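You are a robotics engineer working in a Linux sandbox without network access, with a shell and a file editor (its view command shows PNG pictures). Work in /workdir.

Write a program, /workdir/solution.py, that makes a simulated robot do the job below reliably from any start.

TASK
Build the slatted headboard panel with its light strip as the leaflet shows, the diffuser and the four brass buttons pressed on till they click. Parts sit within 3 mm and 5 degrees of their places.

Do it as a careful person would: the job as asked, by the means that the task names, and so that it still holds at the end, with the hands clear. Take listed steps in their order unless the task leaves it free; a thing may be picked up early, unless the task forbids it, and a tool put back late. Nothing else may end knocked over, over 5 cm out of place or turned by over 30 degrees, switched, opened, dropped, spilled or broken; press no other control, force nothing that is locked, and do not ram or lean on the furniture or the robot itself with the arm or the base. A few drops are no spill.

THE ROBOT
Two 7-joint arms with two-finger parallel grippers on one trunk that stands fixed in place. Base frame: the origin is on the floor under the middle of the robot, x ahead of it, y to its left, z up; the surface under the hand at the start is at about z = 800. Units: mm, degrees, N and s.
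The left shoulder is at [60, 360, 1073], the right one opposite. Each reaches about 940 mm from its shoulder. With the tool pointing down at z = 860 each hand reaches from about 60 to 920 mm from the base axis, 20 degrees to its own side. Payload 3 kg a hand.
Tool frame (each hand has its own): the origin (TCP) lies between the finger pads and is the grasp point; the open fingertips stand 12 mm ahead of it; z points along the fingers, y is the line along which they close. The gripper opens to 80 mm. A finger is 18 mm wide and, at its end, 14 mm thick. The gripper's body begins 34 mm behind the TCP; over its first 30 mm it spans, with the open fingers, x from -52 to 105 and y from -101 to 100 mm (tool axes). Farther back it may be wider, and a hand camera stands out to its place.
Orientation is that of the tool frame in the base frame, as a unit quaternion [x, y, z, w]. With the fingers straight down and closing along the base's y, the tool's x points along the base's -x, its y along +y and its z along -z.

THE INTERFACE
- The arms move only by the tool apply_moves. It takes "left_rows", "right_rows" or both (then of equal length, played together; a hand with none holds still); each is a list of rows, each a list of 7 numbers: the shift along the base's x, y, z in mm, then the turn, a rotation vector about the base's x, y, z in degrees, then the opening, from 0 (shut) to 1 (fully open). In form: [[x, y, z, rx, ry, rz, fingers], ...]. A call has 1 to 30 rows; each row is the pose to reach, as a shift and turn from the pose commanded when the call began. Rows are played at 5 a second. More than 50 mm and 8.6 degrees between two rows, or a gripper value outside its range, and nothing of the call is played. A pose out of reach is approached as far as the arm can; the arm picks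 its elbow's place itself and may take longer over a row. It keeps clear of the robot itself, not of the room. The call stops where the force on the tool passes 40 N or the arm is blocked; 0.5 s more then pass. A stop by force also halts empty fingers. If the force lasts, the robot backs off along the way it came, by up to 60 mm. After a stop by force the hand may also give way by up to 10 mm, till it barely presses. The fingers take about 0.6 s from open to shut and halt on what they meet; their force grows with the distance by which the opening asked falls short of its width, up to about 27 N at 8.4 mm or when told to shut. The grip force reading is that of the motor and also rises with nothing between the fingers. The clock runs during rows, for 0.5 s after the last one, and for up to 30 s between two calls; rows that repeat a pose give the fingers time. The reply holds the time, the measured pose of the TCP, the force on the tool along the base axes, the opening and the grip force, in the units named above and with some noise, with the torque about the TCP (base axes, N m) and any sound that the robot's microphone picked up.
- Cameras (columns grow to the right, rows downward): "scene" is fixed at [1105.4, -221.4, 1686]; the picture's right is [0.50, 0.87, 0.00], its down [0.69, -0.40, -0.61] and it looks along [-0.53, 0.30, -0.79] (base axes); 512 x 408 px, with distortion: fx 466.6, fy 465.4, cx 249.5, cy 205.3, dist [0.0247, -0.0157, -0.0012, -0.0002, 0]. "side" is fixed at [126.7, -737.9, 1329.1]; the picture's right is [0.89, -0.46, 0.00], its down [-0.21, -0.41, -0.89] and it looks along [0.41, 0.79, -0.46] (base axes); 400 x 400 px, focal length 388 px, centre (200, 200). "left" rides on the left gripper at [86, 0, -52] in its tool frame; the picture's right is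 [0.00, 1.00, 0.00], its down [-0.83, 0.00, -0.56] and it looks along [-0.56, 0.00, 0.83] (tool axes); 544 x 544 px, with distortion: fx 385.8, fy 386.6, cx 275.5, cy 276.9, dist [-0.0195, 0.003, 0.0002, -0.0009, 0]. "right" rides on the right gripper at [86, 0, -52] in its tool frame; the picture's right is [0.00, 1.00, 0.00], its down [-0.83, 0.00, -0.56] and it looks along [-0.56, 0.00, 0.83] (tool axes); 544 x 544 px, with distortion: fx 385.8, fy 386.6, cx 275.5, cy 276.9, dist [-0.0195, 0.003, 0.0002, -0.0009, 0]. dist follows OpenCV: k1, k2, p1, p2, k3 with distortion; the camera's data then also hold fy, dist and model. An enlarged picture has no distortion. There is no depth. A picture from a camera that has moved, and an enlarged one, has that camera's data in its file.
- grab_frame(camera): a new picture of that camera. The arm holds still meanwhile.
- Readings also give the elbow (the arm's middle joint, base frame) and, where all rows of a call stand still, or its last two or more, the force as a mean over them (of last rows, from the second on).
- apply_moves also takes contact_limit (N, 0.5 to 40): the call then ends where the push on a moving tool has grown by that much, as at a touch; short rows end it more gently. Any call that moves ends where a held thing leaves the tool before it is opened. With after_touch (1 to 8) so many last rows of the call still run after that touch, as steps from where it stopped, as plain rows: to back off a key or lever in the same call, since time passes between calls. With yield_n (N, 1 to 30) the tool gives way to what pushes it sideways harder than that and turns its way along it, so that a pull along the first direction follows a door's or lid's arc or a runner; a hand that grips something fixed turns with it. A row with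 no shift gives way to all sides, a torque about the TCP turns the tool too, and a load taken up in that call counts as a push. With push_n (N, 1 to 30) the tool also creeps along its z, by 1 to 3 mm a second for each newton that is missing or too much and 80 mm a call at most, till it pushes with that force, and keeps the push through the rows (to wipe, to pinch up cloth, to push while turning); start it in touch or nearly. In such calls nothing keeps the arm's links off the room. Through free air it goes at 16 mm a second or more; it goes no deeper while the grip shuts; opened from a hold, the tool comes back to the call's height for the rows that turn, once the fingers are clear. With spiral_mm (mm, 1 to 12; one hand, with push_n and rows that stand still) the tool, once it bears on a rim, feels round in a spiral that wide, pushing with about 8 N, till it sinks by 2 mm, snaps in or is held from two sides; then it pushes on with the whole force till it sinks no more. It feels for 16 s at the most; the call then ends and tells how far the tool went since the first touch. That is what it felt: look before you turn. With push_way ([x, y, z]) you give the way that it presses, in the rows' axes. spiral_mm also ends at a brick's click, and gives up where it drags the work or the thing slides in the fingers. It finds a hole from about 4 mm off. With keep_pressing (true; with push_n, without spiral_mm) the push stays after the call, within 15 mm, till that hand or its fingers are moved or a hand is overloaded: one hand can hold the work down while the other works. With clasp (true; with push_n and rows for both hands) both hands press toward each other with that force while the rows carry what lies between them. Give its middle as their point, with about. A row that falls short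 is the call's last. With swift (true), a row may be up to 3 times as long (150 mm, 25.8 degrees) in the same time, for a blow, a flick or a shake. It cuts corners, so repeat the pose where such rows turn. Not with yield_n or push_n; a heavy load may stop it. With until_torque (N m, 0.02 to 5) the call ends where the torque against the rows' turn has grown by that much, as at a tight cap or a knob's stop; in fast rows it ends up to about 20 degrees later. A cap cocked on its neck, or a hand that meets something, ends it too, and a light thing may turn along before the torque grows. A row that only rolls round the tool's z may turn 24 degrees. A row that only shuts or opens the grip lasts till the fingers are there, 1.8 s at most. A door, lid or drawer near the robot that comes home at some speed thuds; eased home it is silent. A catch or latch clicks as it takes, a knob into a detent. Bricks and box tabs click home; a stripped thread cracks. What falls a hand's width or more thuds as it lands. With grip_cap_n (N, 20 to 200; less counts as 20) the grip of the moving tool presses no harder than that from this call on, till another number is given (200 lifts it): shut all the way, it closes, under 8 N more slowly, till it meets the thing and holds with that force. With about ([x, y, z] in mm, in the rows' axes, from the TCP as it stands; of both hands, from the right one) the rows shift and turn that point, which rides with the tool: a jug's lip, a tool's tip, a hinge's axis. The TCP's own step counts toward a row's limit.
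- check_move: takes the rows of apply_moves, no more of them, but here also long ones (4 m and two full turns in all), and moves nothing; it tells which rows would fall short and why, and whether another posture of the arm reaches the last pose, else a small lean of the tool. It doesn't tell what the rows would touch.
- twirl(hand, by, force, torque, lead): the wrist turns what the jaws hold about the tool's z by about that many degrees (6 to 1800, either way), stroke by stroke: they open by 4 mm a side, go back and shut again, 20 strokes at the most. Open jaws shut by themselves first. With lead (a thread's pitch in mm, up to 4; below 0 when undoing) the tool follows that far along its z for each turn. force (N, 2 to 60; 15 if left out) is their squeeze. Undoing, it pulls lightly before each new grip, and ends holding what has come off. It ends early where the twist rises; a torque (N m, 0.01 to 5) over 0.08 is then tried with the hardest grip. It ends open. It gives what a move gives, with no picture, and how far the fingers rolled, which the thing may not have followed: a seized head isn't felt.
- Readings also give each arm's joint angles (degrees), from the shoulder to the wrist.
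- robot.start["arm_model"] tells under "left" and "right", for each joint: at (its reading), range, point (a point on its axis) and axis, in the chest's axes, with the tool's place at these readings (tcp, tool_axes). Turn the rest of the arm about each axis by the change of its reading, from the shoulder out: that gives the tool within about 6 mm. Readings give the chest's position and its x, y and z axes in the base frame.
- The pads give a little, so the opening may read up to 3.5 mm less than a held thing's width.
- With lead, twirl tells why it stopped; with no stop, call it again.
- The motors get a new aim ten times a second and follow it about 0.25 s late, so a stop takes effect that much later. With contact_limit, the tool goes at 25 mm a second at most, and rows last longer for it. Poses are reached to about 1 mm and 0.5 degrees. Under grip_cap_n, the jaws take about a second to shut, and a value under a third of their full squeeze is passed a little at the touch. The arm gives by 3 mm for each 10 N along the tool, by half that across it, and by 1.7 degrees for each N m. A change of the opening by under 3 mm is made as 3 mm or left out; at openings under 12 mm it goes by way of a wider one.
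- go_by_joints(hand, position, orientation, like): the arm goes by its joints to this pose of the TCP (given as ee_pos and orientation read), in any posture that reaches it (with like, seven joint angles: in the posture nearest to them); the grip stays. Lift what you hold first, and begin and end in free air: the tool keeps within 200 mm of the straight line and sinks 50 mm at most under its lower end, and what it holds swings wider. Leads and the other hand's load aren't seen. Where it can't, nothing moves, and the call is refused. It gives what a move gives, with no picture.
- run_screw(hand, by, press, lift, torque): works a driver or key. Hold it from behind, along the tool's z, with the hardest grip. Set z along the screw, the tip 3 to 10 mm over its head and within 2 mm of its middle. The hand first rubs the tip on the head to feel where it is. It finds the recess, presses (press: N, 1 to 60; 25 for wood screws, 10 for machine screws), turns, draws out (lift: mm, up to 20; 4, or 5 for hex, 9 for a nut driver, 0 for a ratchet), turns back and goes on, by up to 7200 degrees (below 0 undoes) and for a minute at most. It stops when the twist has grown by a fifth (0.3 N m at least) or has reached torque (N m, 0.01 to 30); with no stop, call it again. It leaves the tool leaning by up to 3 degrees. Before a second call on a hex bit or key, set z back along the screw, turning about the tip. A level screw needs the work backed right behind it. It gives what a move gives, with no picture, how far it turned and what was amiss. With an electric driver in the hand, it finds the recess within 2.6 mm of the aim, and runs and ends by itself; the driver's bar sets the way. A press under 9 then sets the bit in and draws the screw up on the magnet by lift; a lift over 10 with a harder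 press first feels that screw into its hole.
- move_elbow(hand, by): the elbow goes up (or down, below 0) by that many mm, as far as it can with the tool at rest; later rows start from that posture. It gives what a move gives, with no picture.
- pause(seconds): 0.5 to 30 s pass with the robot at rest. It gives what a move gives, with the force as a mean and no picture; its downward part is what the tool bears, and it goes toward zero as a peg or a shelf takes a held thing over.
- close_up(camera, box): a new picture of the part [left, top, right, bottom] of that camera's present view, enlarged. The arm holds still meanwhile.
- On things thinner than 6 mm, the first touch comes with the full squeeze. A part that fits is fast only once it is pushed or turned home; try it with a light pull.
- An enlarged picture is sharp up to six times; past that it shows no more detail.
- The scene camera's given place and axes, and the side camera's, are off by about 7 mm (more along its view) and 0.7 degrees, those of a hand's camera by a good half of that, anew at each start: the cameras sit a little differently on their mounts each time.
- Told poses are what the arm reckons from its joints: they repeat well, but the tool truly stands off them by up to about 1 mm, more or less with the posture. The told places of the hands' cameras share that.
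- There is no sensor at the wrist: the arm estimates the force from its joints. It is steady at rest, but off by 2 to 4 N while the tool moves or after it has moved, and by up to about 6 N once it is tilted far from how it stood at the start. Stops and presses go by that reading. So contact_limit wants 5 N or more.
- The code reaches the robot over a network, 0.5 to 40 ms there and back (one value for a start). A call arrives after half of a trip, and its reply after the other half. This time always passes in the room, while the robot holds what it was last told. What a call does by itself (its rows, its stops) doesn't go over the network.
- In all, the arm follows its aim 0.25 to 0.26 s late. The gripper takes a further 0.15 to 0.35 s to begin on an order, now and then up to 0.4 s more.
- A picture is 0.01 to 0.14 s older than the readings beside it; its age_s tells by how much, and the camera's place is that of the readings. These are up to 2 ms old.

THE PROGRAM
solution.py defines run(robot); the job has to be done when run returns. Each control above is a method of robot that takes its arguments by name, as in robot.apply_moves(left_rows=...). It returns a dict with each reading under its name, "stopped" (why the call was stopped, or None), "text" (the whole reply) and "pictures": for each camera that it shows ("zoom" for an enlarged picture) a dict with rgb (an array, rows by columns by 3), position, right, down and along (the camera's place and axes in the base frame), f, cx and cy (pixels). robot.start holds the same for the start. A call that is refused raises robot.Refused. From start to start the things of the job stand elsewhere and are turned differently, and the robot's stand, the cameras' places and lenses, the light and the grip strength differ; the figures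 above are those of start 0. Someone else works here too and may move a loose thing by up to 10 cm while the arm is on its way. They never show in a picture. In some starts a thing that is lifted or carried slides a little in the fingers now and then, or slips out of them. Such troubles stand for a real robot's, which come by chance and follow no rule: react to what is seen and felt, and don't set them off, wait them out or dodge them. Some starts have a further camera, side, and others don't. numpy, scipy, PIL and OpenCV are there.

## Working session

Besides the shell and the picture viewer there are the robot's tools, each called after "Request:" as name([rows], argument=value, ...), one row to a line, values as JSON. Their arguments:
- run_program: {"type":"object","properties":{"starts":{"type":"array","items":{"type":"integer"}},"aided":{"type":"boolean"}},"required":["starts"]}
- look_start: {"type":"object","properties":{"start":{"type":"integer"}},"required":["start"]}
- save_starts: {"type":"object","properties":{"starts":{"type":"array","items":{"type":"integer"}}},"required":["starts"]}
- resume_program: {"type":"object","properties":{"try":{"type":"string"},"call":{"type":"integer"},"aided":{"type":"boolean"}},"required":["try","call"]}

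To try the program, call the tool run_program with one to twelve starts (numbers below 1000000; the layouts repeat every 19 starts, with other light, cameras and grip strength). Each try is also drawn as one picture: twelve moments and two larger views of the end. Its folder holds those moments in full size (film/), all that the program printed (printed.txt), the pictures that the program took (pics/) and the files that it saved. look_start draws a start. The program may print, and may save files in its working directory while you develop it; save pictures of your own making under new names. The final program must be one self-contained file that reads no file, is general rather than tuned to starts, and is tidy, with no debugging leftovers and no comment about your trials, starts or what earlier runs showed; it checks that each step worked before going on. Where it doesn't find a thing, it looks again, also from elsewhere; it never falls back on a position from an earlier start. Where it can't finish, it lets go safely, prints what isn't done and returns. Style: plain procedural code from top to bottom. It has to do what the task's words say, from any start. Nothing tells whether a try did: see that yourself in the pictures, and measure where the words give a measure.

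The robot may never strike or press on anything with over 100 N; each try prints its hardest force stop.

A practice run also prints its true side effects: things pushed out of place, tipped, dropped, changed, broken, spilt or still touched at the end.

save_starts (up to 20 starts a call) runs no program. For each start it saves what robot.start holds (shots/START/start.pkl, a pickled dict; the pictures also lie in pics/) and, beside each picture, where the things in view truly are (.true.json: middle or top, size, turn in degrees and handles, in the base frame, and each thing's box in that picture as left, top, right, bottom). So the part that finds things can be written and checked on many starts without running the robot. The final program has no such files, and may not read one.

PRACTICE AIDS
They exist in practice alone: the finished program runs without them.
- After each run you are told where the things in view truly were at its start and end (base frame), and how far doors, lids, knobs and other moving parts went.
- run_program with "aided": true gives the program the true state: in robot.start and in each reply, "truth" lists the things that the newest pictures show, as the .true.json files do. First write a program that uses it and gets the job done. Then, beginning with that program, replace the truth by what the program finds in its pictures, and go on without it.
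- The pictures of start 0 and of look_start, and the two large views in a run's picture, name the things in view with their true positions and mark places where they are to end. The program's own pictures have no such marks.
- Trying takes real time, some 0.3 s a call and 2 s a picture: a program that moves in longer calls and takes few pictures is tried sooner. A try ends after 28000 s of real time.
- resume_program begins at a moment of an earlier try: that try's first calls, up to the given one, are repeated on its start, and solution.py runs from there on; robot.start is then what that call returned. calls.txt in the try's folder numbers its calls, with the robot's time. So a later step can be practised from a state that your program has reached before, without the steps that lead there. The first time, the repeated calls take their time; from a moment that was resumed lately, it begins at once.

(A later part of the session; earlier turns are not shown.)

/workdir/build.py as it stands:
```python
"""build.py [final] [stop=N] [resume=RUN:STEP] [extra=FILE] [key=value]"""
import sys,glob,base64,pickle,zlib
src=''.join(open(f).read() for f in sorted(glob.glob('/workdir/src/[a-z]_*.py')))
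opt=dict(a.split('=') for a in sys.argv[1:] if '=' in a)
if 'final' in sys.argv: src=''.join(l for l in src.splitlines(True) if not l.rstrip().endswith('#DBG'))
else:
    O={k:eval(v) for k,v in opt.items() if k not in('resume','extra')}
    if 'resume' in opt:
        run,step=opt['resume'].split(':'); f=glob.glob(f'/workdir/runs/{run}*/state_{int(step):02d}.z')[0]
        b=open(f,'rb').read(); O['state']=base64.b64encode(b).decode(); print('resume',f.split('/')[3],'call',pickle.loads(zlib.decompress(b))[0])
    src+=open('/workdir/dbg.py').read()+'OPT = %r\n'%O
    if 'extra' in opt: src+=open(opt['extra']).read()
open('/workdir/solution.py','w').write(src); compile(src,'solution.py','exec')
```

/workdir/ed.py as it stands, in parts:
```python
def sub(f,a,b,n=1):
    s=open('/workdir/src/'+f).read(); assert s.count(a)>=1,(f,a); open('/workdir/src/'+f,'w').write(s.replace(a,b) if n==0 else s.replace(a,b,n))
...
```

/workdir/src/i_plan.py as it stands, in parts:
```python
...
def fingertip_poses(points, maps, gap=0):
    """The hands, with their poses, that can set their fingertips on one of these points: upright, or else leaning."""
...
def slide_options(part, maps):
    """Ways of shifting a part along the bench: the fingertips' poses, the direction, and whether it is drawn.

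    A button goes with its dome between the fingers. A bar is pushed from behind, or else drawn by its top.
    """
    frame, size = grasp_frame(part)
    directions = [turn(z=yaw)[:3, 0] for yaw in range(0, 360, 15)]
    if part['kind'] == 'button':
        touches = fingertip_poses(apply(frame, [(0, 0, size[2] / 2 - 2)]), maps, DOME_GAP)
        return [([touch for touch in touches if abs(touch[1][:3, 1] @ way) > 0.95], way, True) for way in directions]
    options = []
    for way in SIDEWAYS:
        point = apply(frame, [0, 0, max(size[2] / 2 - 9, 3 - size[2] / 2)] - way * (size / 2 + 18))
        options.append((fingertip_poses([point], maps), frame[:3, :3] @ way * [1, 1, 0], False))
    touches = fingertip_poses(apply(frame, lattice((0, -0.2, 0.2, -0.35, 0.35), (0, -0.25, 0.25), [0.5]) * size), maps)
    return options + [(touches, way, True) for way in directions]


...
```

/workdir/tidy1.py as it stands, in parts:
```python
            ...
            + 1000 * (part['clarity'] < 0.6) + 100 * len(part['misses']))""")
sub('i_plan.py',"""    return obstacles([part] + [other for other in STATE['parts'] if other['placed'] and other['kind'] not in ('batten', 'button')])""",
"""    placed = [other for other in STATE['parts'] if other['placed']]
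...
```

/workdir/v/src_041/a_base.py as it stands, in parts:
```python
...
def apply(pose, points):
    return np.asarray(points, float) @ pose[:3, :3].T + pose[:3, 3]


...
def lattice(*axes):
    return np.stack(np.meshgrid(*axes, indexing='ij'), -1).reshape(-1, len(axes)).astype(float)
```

```bash
cd /workdir && sed -n 1,110p src/b_shapes.py; sed -n 138,160p src/g_arm.py; grep -n "def relief" -A28 src/*.py; grep -h -A1 "SLIDE" runs/0[23]*/log.txt runs/04*/log.txt | grep -v "^--" | cut -c1-120 | head -80
```

```text
# ---------------------------------------------------------------- shapes
# An edge is a list of samples (point, direction); a box is (low corner, high corner).

def line(a, b):
    a, b = np.array(a, float), np.array(b, float)
    span = length(b - a)
    count = int(np.ceil(span / (3 if span < 45 else 6)))
    steps = (np.arange(count)[:, None] + 0.75) / (count + 0.5)
    return np.hstack([a + (b - a) * steps, np.tile((b - a) / span, (count, 1))])


def outline(corners):
    return [line(a, b) for a, b in zip(corners, corners[1:] + corners[:1])]


def rectangle(x, y, z, middle=0.0):
    return outline([(middle - x, -y, z), (middle + x, -y, z), (middle + x, y, z), (middle - x, y, z)])


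def circle(x, y, z, radius, count=12):
    angle = np.arange(count) * 2 * np.pi / count
    cos, sin, zero = np.cos(angle), np.sin(angle), np.zeros(count)
    return np.stack([x + radius * cos, y + radius * sin, z + zero, -sin, cos, zero], 1)


def prism(profile, half):
    """The edges of an (x, z) profile drawn out along y."""
    edges = [line((x, -half, z), (x, half, z)) for x, z in profile]
    for y in (-half, half):
        edges += outline([(x, y, z) for x, z in profile])
    return edges


def box(x0, x1, y0, y1, z0, z1):
    return np.array([[x0, y0, z0], [x1, y1, z1]], float)


def make_shape(size, edges, boxes, posts=()):
    """Posts are upright cylinders (x, y, radius, foot, top), whose outline depends on the view."""
    return {'size': np.array(size, float), 'edges': np.vstack(edges), 'boxes': np.array(boxes), 'posts': posts}


def bridge_shape(height, groove):
    """A slat or the channel: a bar with two notches underneath."""
    top, foot, notch = height / 2, -height / 2, 4 - height / 2
    underside = [(80, foot), (56.5, foot), (56.5, notch), (33.5, notch), (33.5, foot)]
    edges = prism([(-80, top), (80, top)] + underside + [(-x, z) for x, z in underside[::-1]], 10)
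    boxes = [box(a, b, -10, 10, foot, top - groove) for a, b in ((-80, -56.5), (-33.5, 33.5), (56.5, 80))]
    boxes.append(box(-80, 80, -10, 10, notch, top - groove))
    if groove:
        edges += rectangle(65.5, 6.5, top) + rectangle(65.5, 6.5, top - groove)
        boxes += [box(-80, 80, a, a + 3.5, notch, top) for a in (-10, 6.5)]
        boxes += [box(a, a + 14.5, -10, 10, notch, top) for a in (-80, 65.5)]
    return make_shape((160, 20, height), edges, boxes)


def batten_shape():
    profile, teeth, last = [(-147.5, -10), (-147.5, 10)], [], -147.5
    for notch in range(-3, 4):
        a, b = notch * NOTCH_PITCH - 10.3, notch * NOTCH_PITCH + 10.3
        profile += [(a - 1.5, 10), (a, 8.5), (a, 0), (b, 0), (b, 8.5), (b + 1.5, 10)]
        teeth.append(box(last, a, -11, 11, -10, 8.5))
        last = b
    edges = prism(profile + [(147.5, 10), (147.5, -10)], 11)
    edges += [circle(x, 0, z, 4.5) for x in (-133, 133) for z in (-10, 10)]
    teeth.append(box(last, 147.5, -11, 11, -10, 8.5))
    crowns = [tooth + [[1.5, 0, 0], [-1.5, 0, 1.5]] for tooth in teeth]
    return make_shape((295, 22, 20), edges, [box(-147.5, 147.5, -11, 11, -10, 0)] + teeth + crowns)


def rail_shape():
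    """The lip points along +y."""
    edges = np.vstack(prism([(-16, -19), (-16, 19), (16, 19), (16, 15), (6, 15), (6, -19)], 150))
    holes = [circle(x, -5, z, 4.5, 16) for x in (-110, 110) for z in (-19, 19)]
    return make_shape((300, 32, 38), [edges[:, [1, 0, 2, 4, 3, 5]]] + holes,
                      [box(-150, 150, -16, 6, -19, 19), box(-150, 150, -16, 16, 15, 19)])


def plain_shape(size, marks):
    x, y, z = np.array(size) / 2
    return make_shape(size, prism([(-x, -z), (-x, z), (x, z), (x, -z)], y) + marks, [box(-x, x, -y, y, -z, z)])


def panel_shape():
    """The frame lies in the middle of the top face."""
    posts = [(x, y, 4, 0, 11) for x, y in SHORT_DOWELS] + [(x, y, 4, 0, 45) for x, y in TALL_DOWELS]
    tips = [circle(x, y, top + 3, 2.4, 8) for x, y, _, _, top in posts]
    boxes = [box(x - 2.8, x + 2.8, y - 2.8, y + 2.8, 0, top) for x, y, _, _, top in posts]
    return make_shape((210, 300, 12), rectangle(105, 150, 0) + tips, boxes + [box(-105, 105, -150, 150, -12, 0)], posts)


def jig_shape():
    """The work board and the four corners that hold the panel, in the panel's frame."""
    corner = (box(75, 116, 150, 161, BOARD_LEVEL, 0), box(105, 116, 120, 161, BOARD_LEVEL, 0))
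    corners = [np.sort(part * [x, y, 1], 0) for part in corner for x in (-1, 1) for y in (-1, 1)]
    return make_shape((340, 900, 12), rectangle(170, 450, BOARD_LEVEL, -40),
                      [box(-210, 130, -450, 450, TABLE_LEVEL, BOARD_LEVEL)] + corners)


def leaflet_shape():
    """The leaning card with its ruled boxes, and its foot plate. The frame lies in the middle of the lower edge."""
    def on_card(y, up):
        return up * 0.5, y, up * 0.866

    edges = outline([on_card(-210, 7), on_card(210, 7), on_card(210, 304), on_card(-210, 304)])
    edges += [line(on_card(-202, up), on_card(202, up)) for up in (14.5, 102, 190, 278)]
    edges += [line(on_card(y, 15), on_card(y, 278)) for y in (-202, 101, 202)]
    steps = [box(up * 0.5 + 1, 160, -210, 210, 0, up * 0.866) for up in range(8, 305, 8)]
    return make_shape((160, 420, 264), edges, steps + [box(4, 200, -210, 210, 0, 3)])

def clearance(maps, hand, tool, gap, load=()):
    """How far the fingers, the hand, the wrist and the points of the load stay from what is on the bench."""
    finger = FINGER_POINTS + [0, gap / 2, 0]
    fingers = apply(tool, np.vstack([finger, finger * [1, -1, 1]]))
    wrist = wrist_and_forearm(hand, tool)[0] - from_shoulder(hand, np.zeros(3))
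    rest = np.vstack([apply(tool, np.vstack([BODY_POINTS, *load])), wrist + WRIST_POINTS])
    above = min((points[:, 2] - heights[cells(points)]).min() for points, heights in zip((fingers, rest), maps))
    return min(above, overhang_gap(np.vstack([fingers[::5], rest])))


def raised(pose, level):
    return shift(z=max(level - pose[2, 3], 0)) @ pose


def way_out(room, tool):
    """This pose and, where it is hemmed in, short steps from it into the open. room gives a pose's clearance."""
    poses = [tool]
    while room(poses[-1]) < 3 and len(poses) < 30:
        steps = [shift(*step) @ poses[-1] for step in SHORT_STEPS]
        poses.append(max((step for step in steps if min(apart(step, pose)[0] for pose in poses) > 11), key=room))
    if len(poses) > 1: dbg('WAY OUT', tool[:3, 3].round(), [round(room(pose)) for pose in poses], (poses[-1] - tool)[:3, 3].round())  #DBG
    return poses

src/e_find.py:29:def relief(things):
src/e_find.py-30-    """The height of the highest surface in each cell."""
src/e_find.py-31-    heights = np.full(MAP_CELLS, TABLE_LEVEL, np.float32)
src/e_find.py-32-    for thing in things:
src/e_find.py-33-        for low, high in SHAPES[thing['kind']]['boxes']:
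src/e_find.py-34-            corners = apply(thing['pose'], lattice(*zip(low, high)))
src/e_find.py-35-            for face in ((0, 1, 3, 2), (4, 5, 7, 6), (0, 1, 5, 4), (2, 3, 7, 6), (0, 2, 6, 4), (1, 3, 7, 5)):
src/e_find.py-36-                raise_face(heights, corners[list(face)])
src/e_find.py-37-    return heights
src/e_find.py-38-
src/e_find.py-39-
src/e_find.py-40-def raise_face(heights, corners):
src/e_find.py-41-    normal = np.cross(corners[1] - corners[0], corners[3] - corners[0])
src/e_find.py-42-    if abs(normal[2]) < 0.2 * length(normal):
src/e_find.py-43-        return
src/e_find.py-44-    rows, columns = cells(corners)
src/e_find.py-45-    window = heights[rows.min():rows.max() + 1, columns.min():columns.max() + 1]
src/e_find.py-46-    inside = np.zeros(window.shape, np.uint8)
src/e_find.py-47-    cv2.fillConvexPoly(inside, np.stack([columns - columns.min(), rows - rows.min()], 1).astype(np.int32), 1)
src/e_find.py-48-    x, y = ((np.indices(window.shape).T + [rows.min(), columns.min()]) * CELL + MAP_CORNER - corners[0, :2]).T
src/e_find.py-49-    level = np.minimum(corners[0, 2] - (normal[0] * x + normal[1] * y) / normal[2], corners[:, 2].max())
src/e_find.py-50-    np.maximum(window, np.where(inside, level, TABLE_LEVEL), out=window)
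src/e_find.py-51-
src/e_find.py-52-
src/e_find.py-53-def stance(kind, pose):
src/e_find.py-54-    """The part's frame rolled in quarter turns till z points up, and the part's size along those axes."""
src/e_find.py-55-    quarter = int(np.argmax([(pose @ turn(x=90 * count))[2, 2] for count in range(4)]))
src/e_find.py-56-    size = SHAPES[kind]['size']
src/e_find.py-57-    return pose @ turn(x=90 * quarter), size[[0, 2, 1]] if quarter % 2 else size
[468] SLIDE oak slat [ 1.19 49.99  0.  ] False touch 0.56 [-1.4, 0.8, 0.0]
[469]   slid [ 1.64 57.2   0.35] [-1.9, 2.2, 0.8]
[124] SLIDE channel [48.3  12.94  0.  ] True touch -3.73 [-2.0, 1.9, 1.8]
[125]   slid [55.35 15.1  -7.44] [-2.4, 1.2, 0.2]
[618] SLIDE button [25.  0.  0.] True touch 1.7 [0.8, -1.2, 1.9]
[619]   slid [28.6  -0.01  1.6 ] [-3.6, -0.2, 6.5]
[365] SLIDE [ -0.01 -28.     0.  ] False touch 0.17 [0.2, 0.3, 0.0]
[366]   slid [  0.39 -16.94   2.17] [-2.6, 1.9, 2.9]
[376] SLIDE [28.    0.02  0.  ] False touch -0.11 [-0.1, -0.4, 0.7]
[377]   slid [10.81 -0.3  -0.61] [-1.1, -0.8, -1.2]
[386] SLIDE [28.   -0.02 -0.  ] False touch -0.33 [-1.2, 0.1, 0.8]
[387]   slid [10.06 -0.36 -0.23] [-1.7, 2.3, -0.2]
[396] SLIDE [-0.01 28.    0.  ] False touch -0.33 [-0.2, -1.1, 0.4]
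[397]   slid [ 0.31 30.1   5.47] [1.4, -0.2, 0.2]
[406] SLIDE [ -0.04 -28.     0.  ] False touch 0.48 [-1.4, -0.9, 0.7]
[407]   slid [  0.76 -14.89   1.48] [-1.4, 1.2, 0.2]
[417] SLIDE [-28.   0.   0.] False touch -0.27 [0.4, 0.9, 0.7]
[418]   slid [-12.05   0.71   1.13] [1.3, 1.1, -2.4]
[427] SLIDE [-28.   -0.3  -0. ] False touch 0.27 [-0.6, -0.3, 0.4]
[428]   slid [-8.91  0.62  0.47] [-0.4, 2.5, -0.6]
[437] SLIDE [-0.4 28.   0. ] False touch 0.11 [0.3, 0.8, -0.1]
[438]   slid [-0.27 25.51  4.81] [-1.1, 2.0, -0.8]
[447] SLIDE [  0.01 -28.     0.  ] False touch -0.11 [0.8, 2.1, 1.4]
[448]   slid [  0.62 -17.02   3.29] [-1.1, 1.0, 3.9]
[458] SLIDE [-28.     0.03   0.  ] False touch 0.44 [1.4, -0.3, -0.4]
[459]   slid [-9.16  0.32  1.54] [0.5, 0.7, 1.0]
[469] SLIDE [-28.    -0.12  -0.  ] False touch 0.67 [0.2, 0.7, 1.0]
[470]   slid [-8.74  0.35  1.57] [0.9, -0.2, -1.3]
[480] SLIDE [-0.24 28.   -0.  ] False touch -0.09 [-0.6, 1.1, 0.0]
[481]   slid [ 0.03 25.56  4.6 ] [1.6, -0.6, -1.5]
[490] SLIDE [  0.04 -28.    -0.  ] False touch -0.11 [-0.1, 0.4, -0.6]
[491]   slid [  0.24 -16.     3.39] [0.9, 3.4, 2.2]
[501] SLIDE [28.    0.01  0.  ] False touch 0.19 [-1.2, 1.4, 1.6]
[502]   slid [13.36  0.25 -0.41] [-1.5, 1.5, -0.1]
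[511] SLIDE [28.   -0.06 -0.  ] False touch 0.05 [-0.9, 0.8, 0.0]
[512]   slid [10.16  0.01 -0.44] [-2.3, -1.1, -0.1]
[521] SLIDE [ 0.04 28.   -0.  ] False touch -0.64 [0.2, -0.4, 0.3]
[522]   slid [ 0.26 27.07  4.96] [0.1, 0.9, -1.0]
[365] SLIDE [ -0.02 -28.     0.  ] False touch 0.35 [0.4, 0.8, -0.1]
[366]   slid [  0.1  -31.74   3.95] [-0.6, 2.0, 0.9]
[375] SLIDE [ 0.02 28.   -0.  ] False touch 0.03 [1.0, 0.1, -0.5]
[376]   slid [-0.05 31.72  2.42] [-2.2, -3.2, 4.0]
[385] SLIDE [  0.06 -28.     0.  ] False touch 0.33 [0.1, -0.9, 0.4]
[386]   slid [  0.63 -24.57   3.93] [-0.9, 0.0, 0.2]
[395] SLIDE [-0.06 28.    0.  ] False touch 0.43 [-0.3, -0.3, 0.0]
[396]   slid [ 0.18 31.76  2.93] [-4.1, -1.7, 5.1]
[439] SLIDE [  2.73 -27.87  -0.  ] False touch 0.35 [0.1, 0.8, 1.5]
[440]   slid [  0.79 -10.28   1.05] [0.2, 1.6, -0.4]
[467] SLIDE [  3.3 -27.8  -0. ] False touch 0.33 [1.1, 1.2, 0.7]
[468]   slid [ 1.3  -6.48  0.63] [-1.5, 2.5, 2.1]
[497] SLIDE [  3.8  -27.74   0.  ] False touch 0.07 [1.2, -0.2, 1.0]
[498]   slid [ 0.76 -5.    0.37] [0.3, 1.1, 0.3]
[785] SLIDE [-26.51  -9.02   0.  ] False touch 0.59 [1.8, 0.8, 1.8]
[786]   slid [-30.16  -9.86  -0.11] [-0.6, 0.7, -0.8]
[440] SLIDE [  6.47 -24.15   0.  ] True touch -0.26 [1.6, -1.2, -0.1]
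[441]   slid [  7.98 -27.34   0.34] [0.7, 1.9, 4.9]
[110] SLIDE [48.3  12.94  0.  ] True touch -0.0 [-2.4, -0.2, 0.8]
[111]   slid [56.03 15.24 -0.41] [-1.8, 0.4, 10.9]
[361] SLIDE [-28.    -0.07   0.  ] False touch 0.13 [-0.9, -0.2, 0.5]
[362]   slid [-11.47  -0.02   1.53] [1.6, -0.5, 0.3]
[372] SLIDE [-28.    -0.01  -0.  ] False touch 0.27 [-0.8, 0.9, 0.8]
[373]   slid [-9.25  0.36  0.57] [-0.1, 0.0, 0.3]
[382] SLIDE [-28.     0.14   0.  ] False touch -0.07 [0.6, 0.3, 1.3]
[383]   slid [-9.57  0.14  0.93] [2.3, 0.0, 0.3]
[393] SLIDE [-28.     0.07   0.  ] False touch -0.3 [0.0, 0.4, 1.5]
[394]   slid [-9.33  0.66  0.6 ] [0.4, 0.0, 1.2]
[404] SLIDE [-28.     0.09   0.  ] False touch -0.28 [-0.9, -0.1, 0.4]
[405]   slid [-9.2  -0.1   0.53] [1.3, 0.5, -0.3]
[414] SLIDE [-28.     0.01  -0.  ] False touch -0.28 [-1.1, 0.2, 1.6]
[415]   slid [-9.11  0.39  0.52] [0.8, 0.1, 0.5]
[425] SLIDE [-28.     0.07   0.  ] False touch 0.13 [-1.0, 1.2, 0.8]
[426]   slid [-9.51  0.03  0.64] [1.4, -0.1, 0.9]
[437] SLIDE [28.   -0.02  0.  ] False touch 0.91 [-0.1, 0.4, 0.5]
[438]   slid [12.73 -0.01  0.01] [-2.0, 0.3, -0.2]
[447] SLIDE [28.   -0.21  0.  ] False touch 0.15 [-1.6, 1.2, 0.6]
[448]   slid [ 9.52 -0.21 -0.55] [-0.5, 0.0, -0.4]
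[457] SLIDE [-28.     0.12  -0.  ] False touch -0.11 [0.6, -0.1, 2.0]
[458]   slid [-13.1    0.42   0.49] [1.2, 0.0, 0.0]
[467] SLIDE [-28.    0.1   0. ] False touch -0.04 [0.2, 0.0, 0.8]
[468]   slid [-9.49  0.27  0.46] [-0.7, -1.6, 0.5]
```

```bash
cd /workdir && export OMP_NUM_THREADS=1 && cat > e5.py <<'E'
from ed import *
sub('i_plan.py','''    touches = fingertip_poses(apply(frame, lattice((0, -0.2, 0.2, -0.35, 0.35), (0, -0.25, 0.25), [0.5]) * size), maps)
''','''    spots = (-0.06, 0.06, -0.18, 0.18, -0.3, 0.3) if part['kind'] == 'batten' else (0, -0.2, 0.2, -0.35, 0.35)
    touches = fingertip_poses(apply(frame, lattice(spots, (0, -0.25, 0.25), [0.5]) * size), maps)
''')
sub('i_plan.py','''A bar is pushed from behind, or else drawn by its top.
''','''A bar is pushed from behind, or else drawn by its top,
    a batten by one of its teeth.
''')
E
python e5.py; python build.py stop=1
```

```text
(no output)
```

Request:
resume_program(try="041_start190", call=56)

```text
start 190: the program ran to its end; ended at 416 s after 81 calls; force stops 0; side effects: none; picture: runs/044_start190/film.png
truly, at the start (base frame, mm): notched batten middle [552.0, -70.0, 822.0], turned 0.0 degrees; oak capping rail middle [552.0, -180.0, 831.0], turned 0.0 degrees; notched batten middle [552.0, -123.0, 822.0], turned 0.0 degrees; oak capping rail middle [552.0, -242.0, 831.0], turned 0.0 degrees; walnut slat middle [422.0, 405.0, 825.0], turned 0.0 degrees; oak slat middle [473.0, 405.0, 825.0], turned 0.0 degrees; oak slat middle [524.0, 405.0, 825.0], turned 0.0 degrees; oak slat middle [575.0, 405.0, 825.0], turned 0.0 degrees; walnut slat middle [626.0, 405.0, 825.0], turned 0.0 degrees; oak slat middle [725.0, 431.0, 823.0], turned -144.0 degrees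; aluminium light channel middle [598.0, 589.0, 819.0], turned 57.0 degrees; light strip middle [422.0, 218.0, 817.0], turned 0.0 degrees; opal diffuser middle [422.0, 42.0, 816.0], turned 0.0 degrees; brass cover button middle [533.0, -284.0, 819.0], turned 178.0 degrees; brass cover button middle [477.0, -341.0, 807.0], turned 106.0 degrees; brass cover button middle [746.0, -177.0, 807.0], turned 73.0 degrees
truly, at the end (base frame, mm): notched batten middle [625.0, 130.0, 834.0], turned -90.0 degrees; oak capping rail middle [552.0, -180.0, 831.0], turned 0.0 degrees; notched batten middle [552.0, -123.0, 822.0], turned 0.0 degrees; oak capping rail middle [552.0, -242.0, 831.0], turned 0.0 degrees; walnut slat middle [422.0, 405.0, 825.0], turned 0.0 degrees; oak slat middle [473.0, 405.0, 825.0], turned 0.0 degrees; oak slat middle [524.0, 405.0, 825.0], turned 0.0 degrees; oak slat middle [575.0, 405.0, 825.0], turned 0.0 degrees; walnut slat middle [626.0, 405.0, 825.0], turned 0.0 degrees; oak slat middle [725.0, 431.0, 823.0], turned -144.0 degrees; aluminium light channel middle [598.0, 589.0, 819.0], turned 57.0 degrees; light strip middle [422.0, 218.0, 817.0], turned 0.0 degrees; opal diffuser middle [422.0, 42.0, 816.0], turned 0.0 degrees; brass cover button middle [533.0, -284.0, 819.0], turned 178.0 degrees; brass cover button middle [477.0, -341.0, 807.0], turned 106.0 degrees; brass cover button middle [746.0, -177.0, 807.0], turned 73.0 degrees
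```

```bash
cd /workdir && sed -n 9,70p runs/044_start190/log.txt | cut -c1-190
```

```text
[46] leaflet [162.31 -16.44 -24.  ] -0.77 0.89
[46] ==== step 0 batten cpu 123
[50] inspect batten [  -1.6 -214.1   -2.2] yaw -0.4 tilt 0.8 clarity 0.86
[50] MAKE ROOM batten None [ 0. 25.  0.] False
[55] SLIDE [ 0. 25.  0.] True touch 1.24 [1.8, 0.1, 1.0]
[56]   slid [ 0.35 27.26  1.13] [0.5, -3.4, 7.8]
[61] inspect batten [  -0.9 -186.3   -2.3] yaw 1.6 tilt 0.7 clarity 0.73
[63] pick batten left cost 0.5 leeway 16 hold [-18.   0.   5.] pitch 0.0 fix [-0.85  0.31  1.09] 0.41 support 0.61 408
[66]   miss [-0.23 -0.19 -0.31]
[67]   gap 21.4 False
[71]   hold change [-0.33  1.2  -0.33] [ 0.29  0.17 -0.  ] merit 0.61 20
[71]   assembly [-0.15  0.15 -0.47] -0.08 0.85
[74]   hover miss [-0.   -0.08]
[75]   lowered [-0.29 -0.58  0.22] [0.3, -0.2, 3.6] False
[81]   assembly [-0.04  0.17 -0.36] -0.04 0.83
[81]   seated batten [0.01 0.3  0.71] [-0.16 -0.94 -0.13] 0.67 1.43
[81] ==== step 1 batten cpu 147
```

```bash
cd /workdir && python build.py final && python unused.py; awk 'length>120' solution.py; grep -n "dbg\|DBG" solution.py; cp -r src v/src_045; cp solution.py v/final_045.py; diff v/final_041.py solution.py
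```

```text
unused top ['run']
1548a1549,1558
> def free_patches(part):
>     """The level poses in which the part would lie on the board with room around it."""
>     heights, size = obstacles([part])[1], SHAPES[part['kind']]['size']
>     around = lattice(*[np.arange(-half, half + 1, 4) for half in size[:2] / 2 + [14, 18]], [0])
>     sole = lattice([-0.45, 0.45], [-1, 1], [0]) * size
>     places = [shift(x, y, BOARD_LEVEL + size[2] / 2) @ turn(z=yaw) for x, y, yaw in SPARE_SPOTS]
>     return [place for place in places if heights[cells(apply(place, around))].max() < BOARD_LEVEL + 1
>             and off_board(apply(place, sole)).max() < -8]
> 
> 
1556c1566
<             depths = GRASPS[kind][0]
---
>             depths, offsets = GRASPS[kind][0], offsets if free_patches(part) else offsets[:4]
1587c1597,1598
<             if freed and (grasp is None or freed['cost'] < grasp['cost'] - 5) and plan_pick(other, seat):
---
>             helps = freed and (grasp is None or freed['cost'] < grasp['cost'] - 5)
>             if helps and free_patches(other) and plan_pick(other, seat):
1607c1618,1619
<     A button goes with its dome between the fingers. A bar is pushed from behind, or else drawn by its top.
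---
>     A button goes with its dome between the fingers. A bar is pushed from behind, or else drawn by its top,
>     a batten by one of its teeth.
1618c1630,1631
<     touches = fingertip_poses(apply(frame, lattice((0, -0.2, 0.2, -0.35, 0.35), (0, -0.25, 0.25), [0.5]) * size), maps)
---
>     spots = (-0.06, 0.06, -0.18, 0.18, -0.3, 0.3) if part['kind'] == 'batten' else (0, -0.2, 0.2, -0.35, 0.35)
>     touches = fingertip_poses(apply(frame, lattice(spots, (0, -0.25, 0.25), [0.5]) * size), maps)
1656,1660c1669,1672
<     """Level poses on free patches of the board: first those from where the part can be seated, the nearest first."""
<     heights, size, second_best = obstacles([part])[1], SHAPES[part['kind']]['size'], []
<     around = lattice(*[np.arange(-half, half + 1, 4) for half in size[:2] / 2 + [14, 18]], [0])
<     sole = lattice([-0.45, 0.45], [-1, 1], [0]) * size
<     distances = length(SPARE_SPOTS[:, :2] - seat[:2, 3]) + 0.5 * length(SPARE_SPOTS[:, :2] - part['pose'][:2, 3])
---
>     """The free patches of the board: first those from where the part can be seated, the nearest first."""
>     places, second_best = free_patches(part), []
>     spots = np.reshape([place[:2, 3] for place in places], (-1, 2))
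>     distances = length(spots - seat[:2, 3]) + 0.5 * length(spots - part['pose'][:2, 3])
1663,1672c1675,1682
<             distances += 5 * np.maximum(230 - length(SPARE_SPOTS[:, :2] - other['pose'][:2, 3]), 0)
<     for x, y, yaw in SPARE_SPOTS[np.argsort(distances)]:
<         place = shift(x, y, BOARD_LEVEL + size[2] / 2) @ turn(z=yaw)
<         if heights[cells(apply(place, around))].max() < BOARD_LEVEL + 1 and off_board(apply(place, sole)).max() < -8:
<             for pose in (place, place @ turn(z=180))[:1 + (part['kind'] == 'rail')]:
<                 plan = supposing(part, pose, plan_seating, seat)
<                 if plan and plan['cost'] < 25:
<                     yield pose
<                 else:
<                     second_best.append(pose)
---
>             distances += 5 * np.maximum(230 - length(spots - other['pose'][:2, 3]), 0)
>     for place in (places[index] for index in np.argsort(distances)):
>         for pose in (place, place @ turn(z=180))[:1 + (part['kind'] == 'rail')]:
>             plan = supposing(part, pose, plan_seating, seat)
>             if plan and plan['cost'] < 25:
>                 yield pose
>             else:
>                 second_best.append(pose)
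1843a1854
>     part['misses'].append(tool_pose(hand))
```

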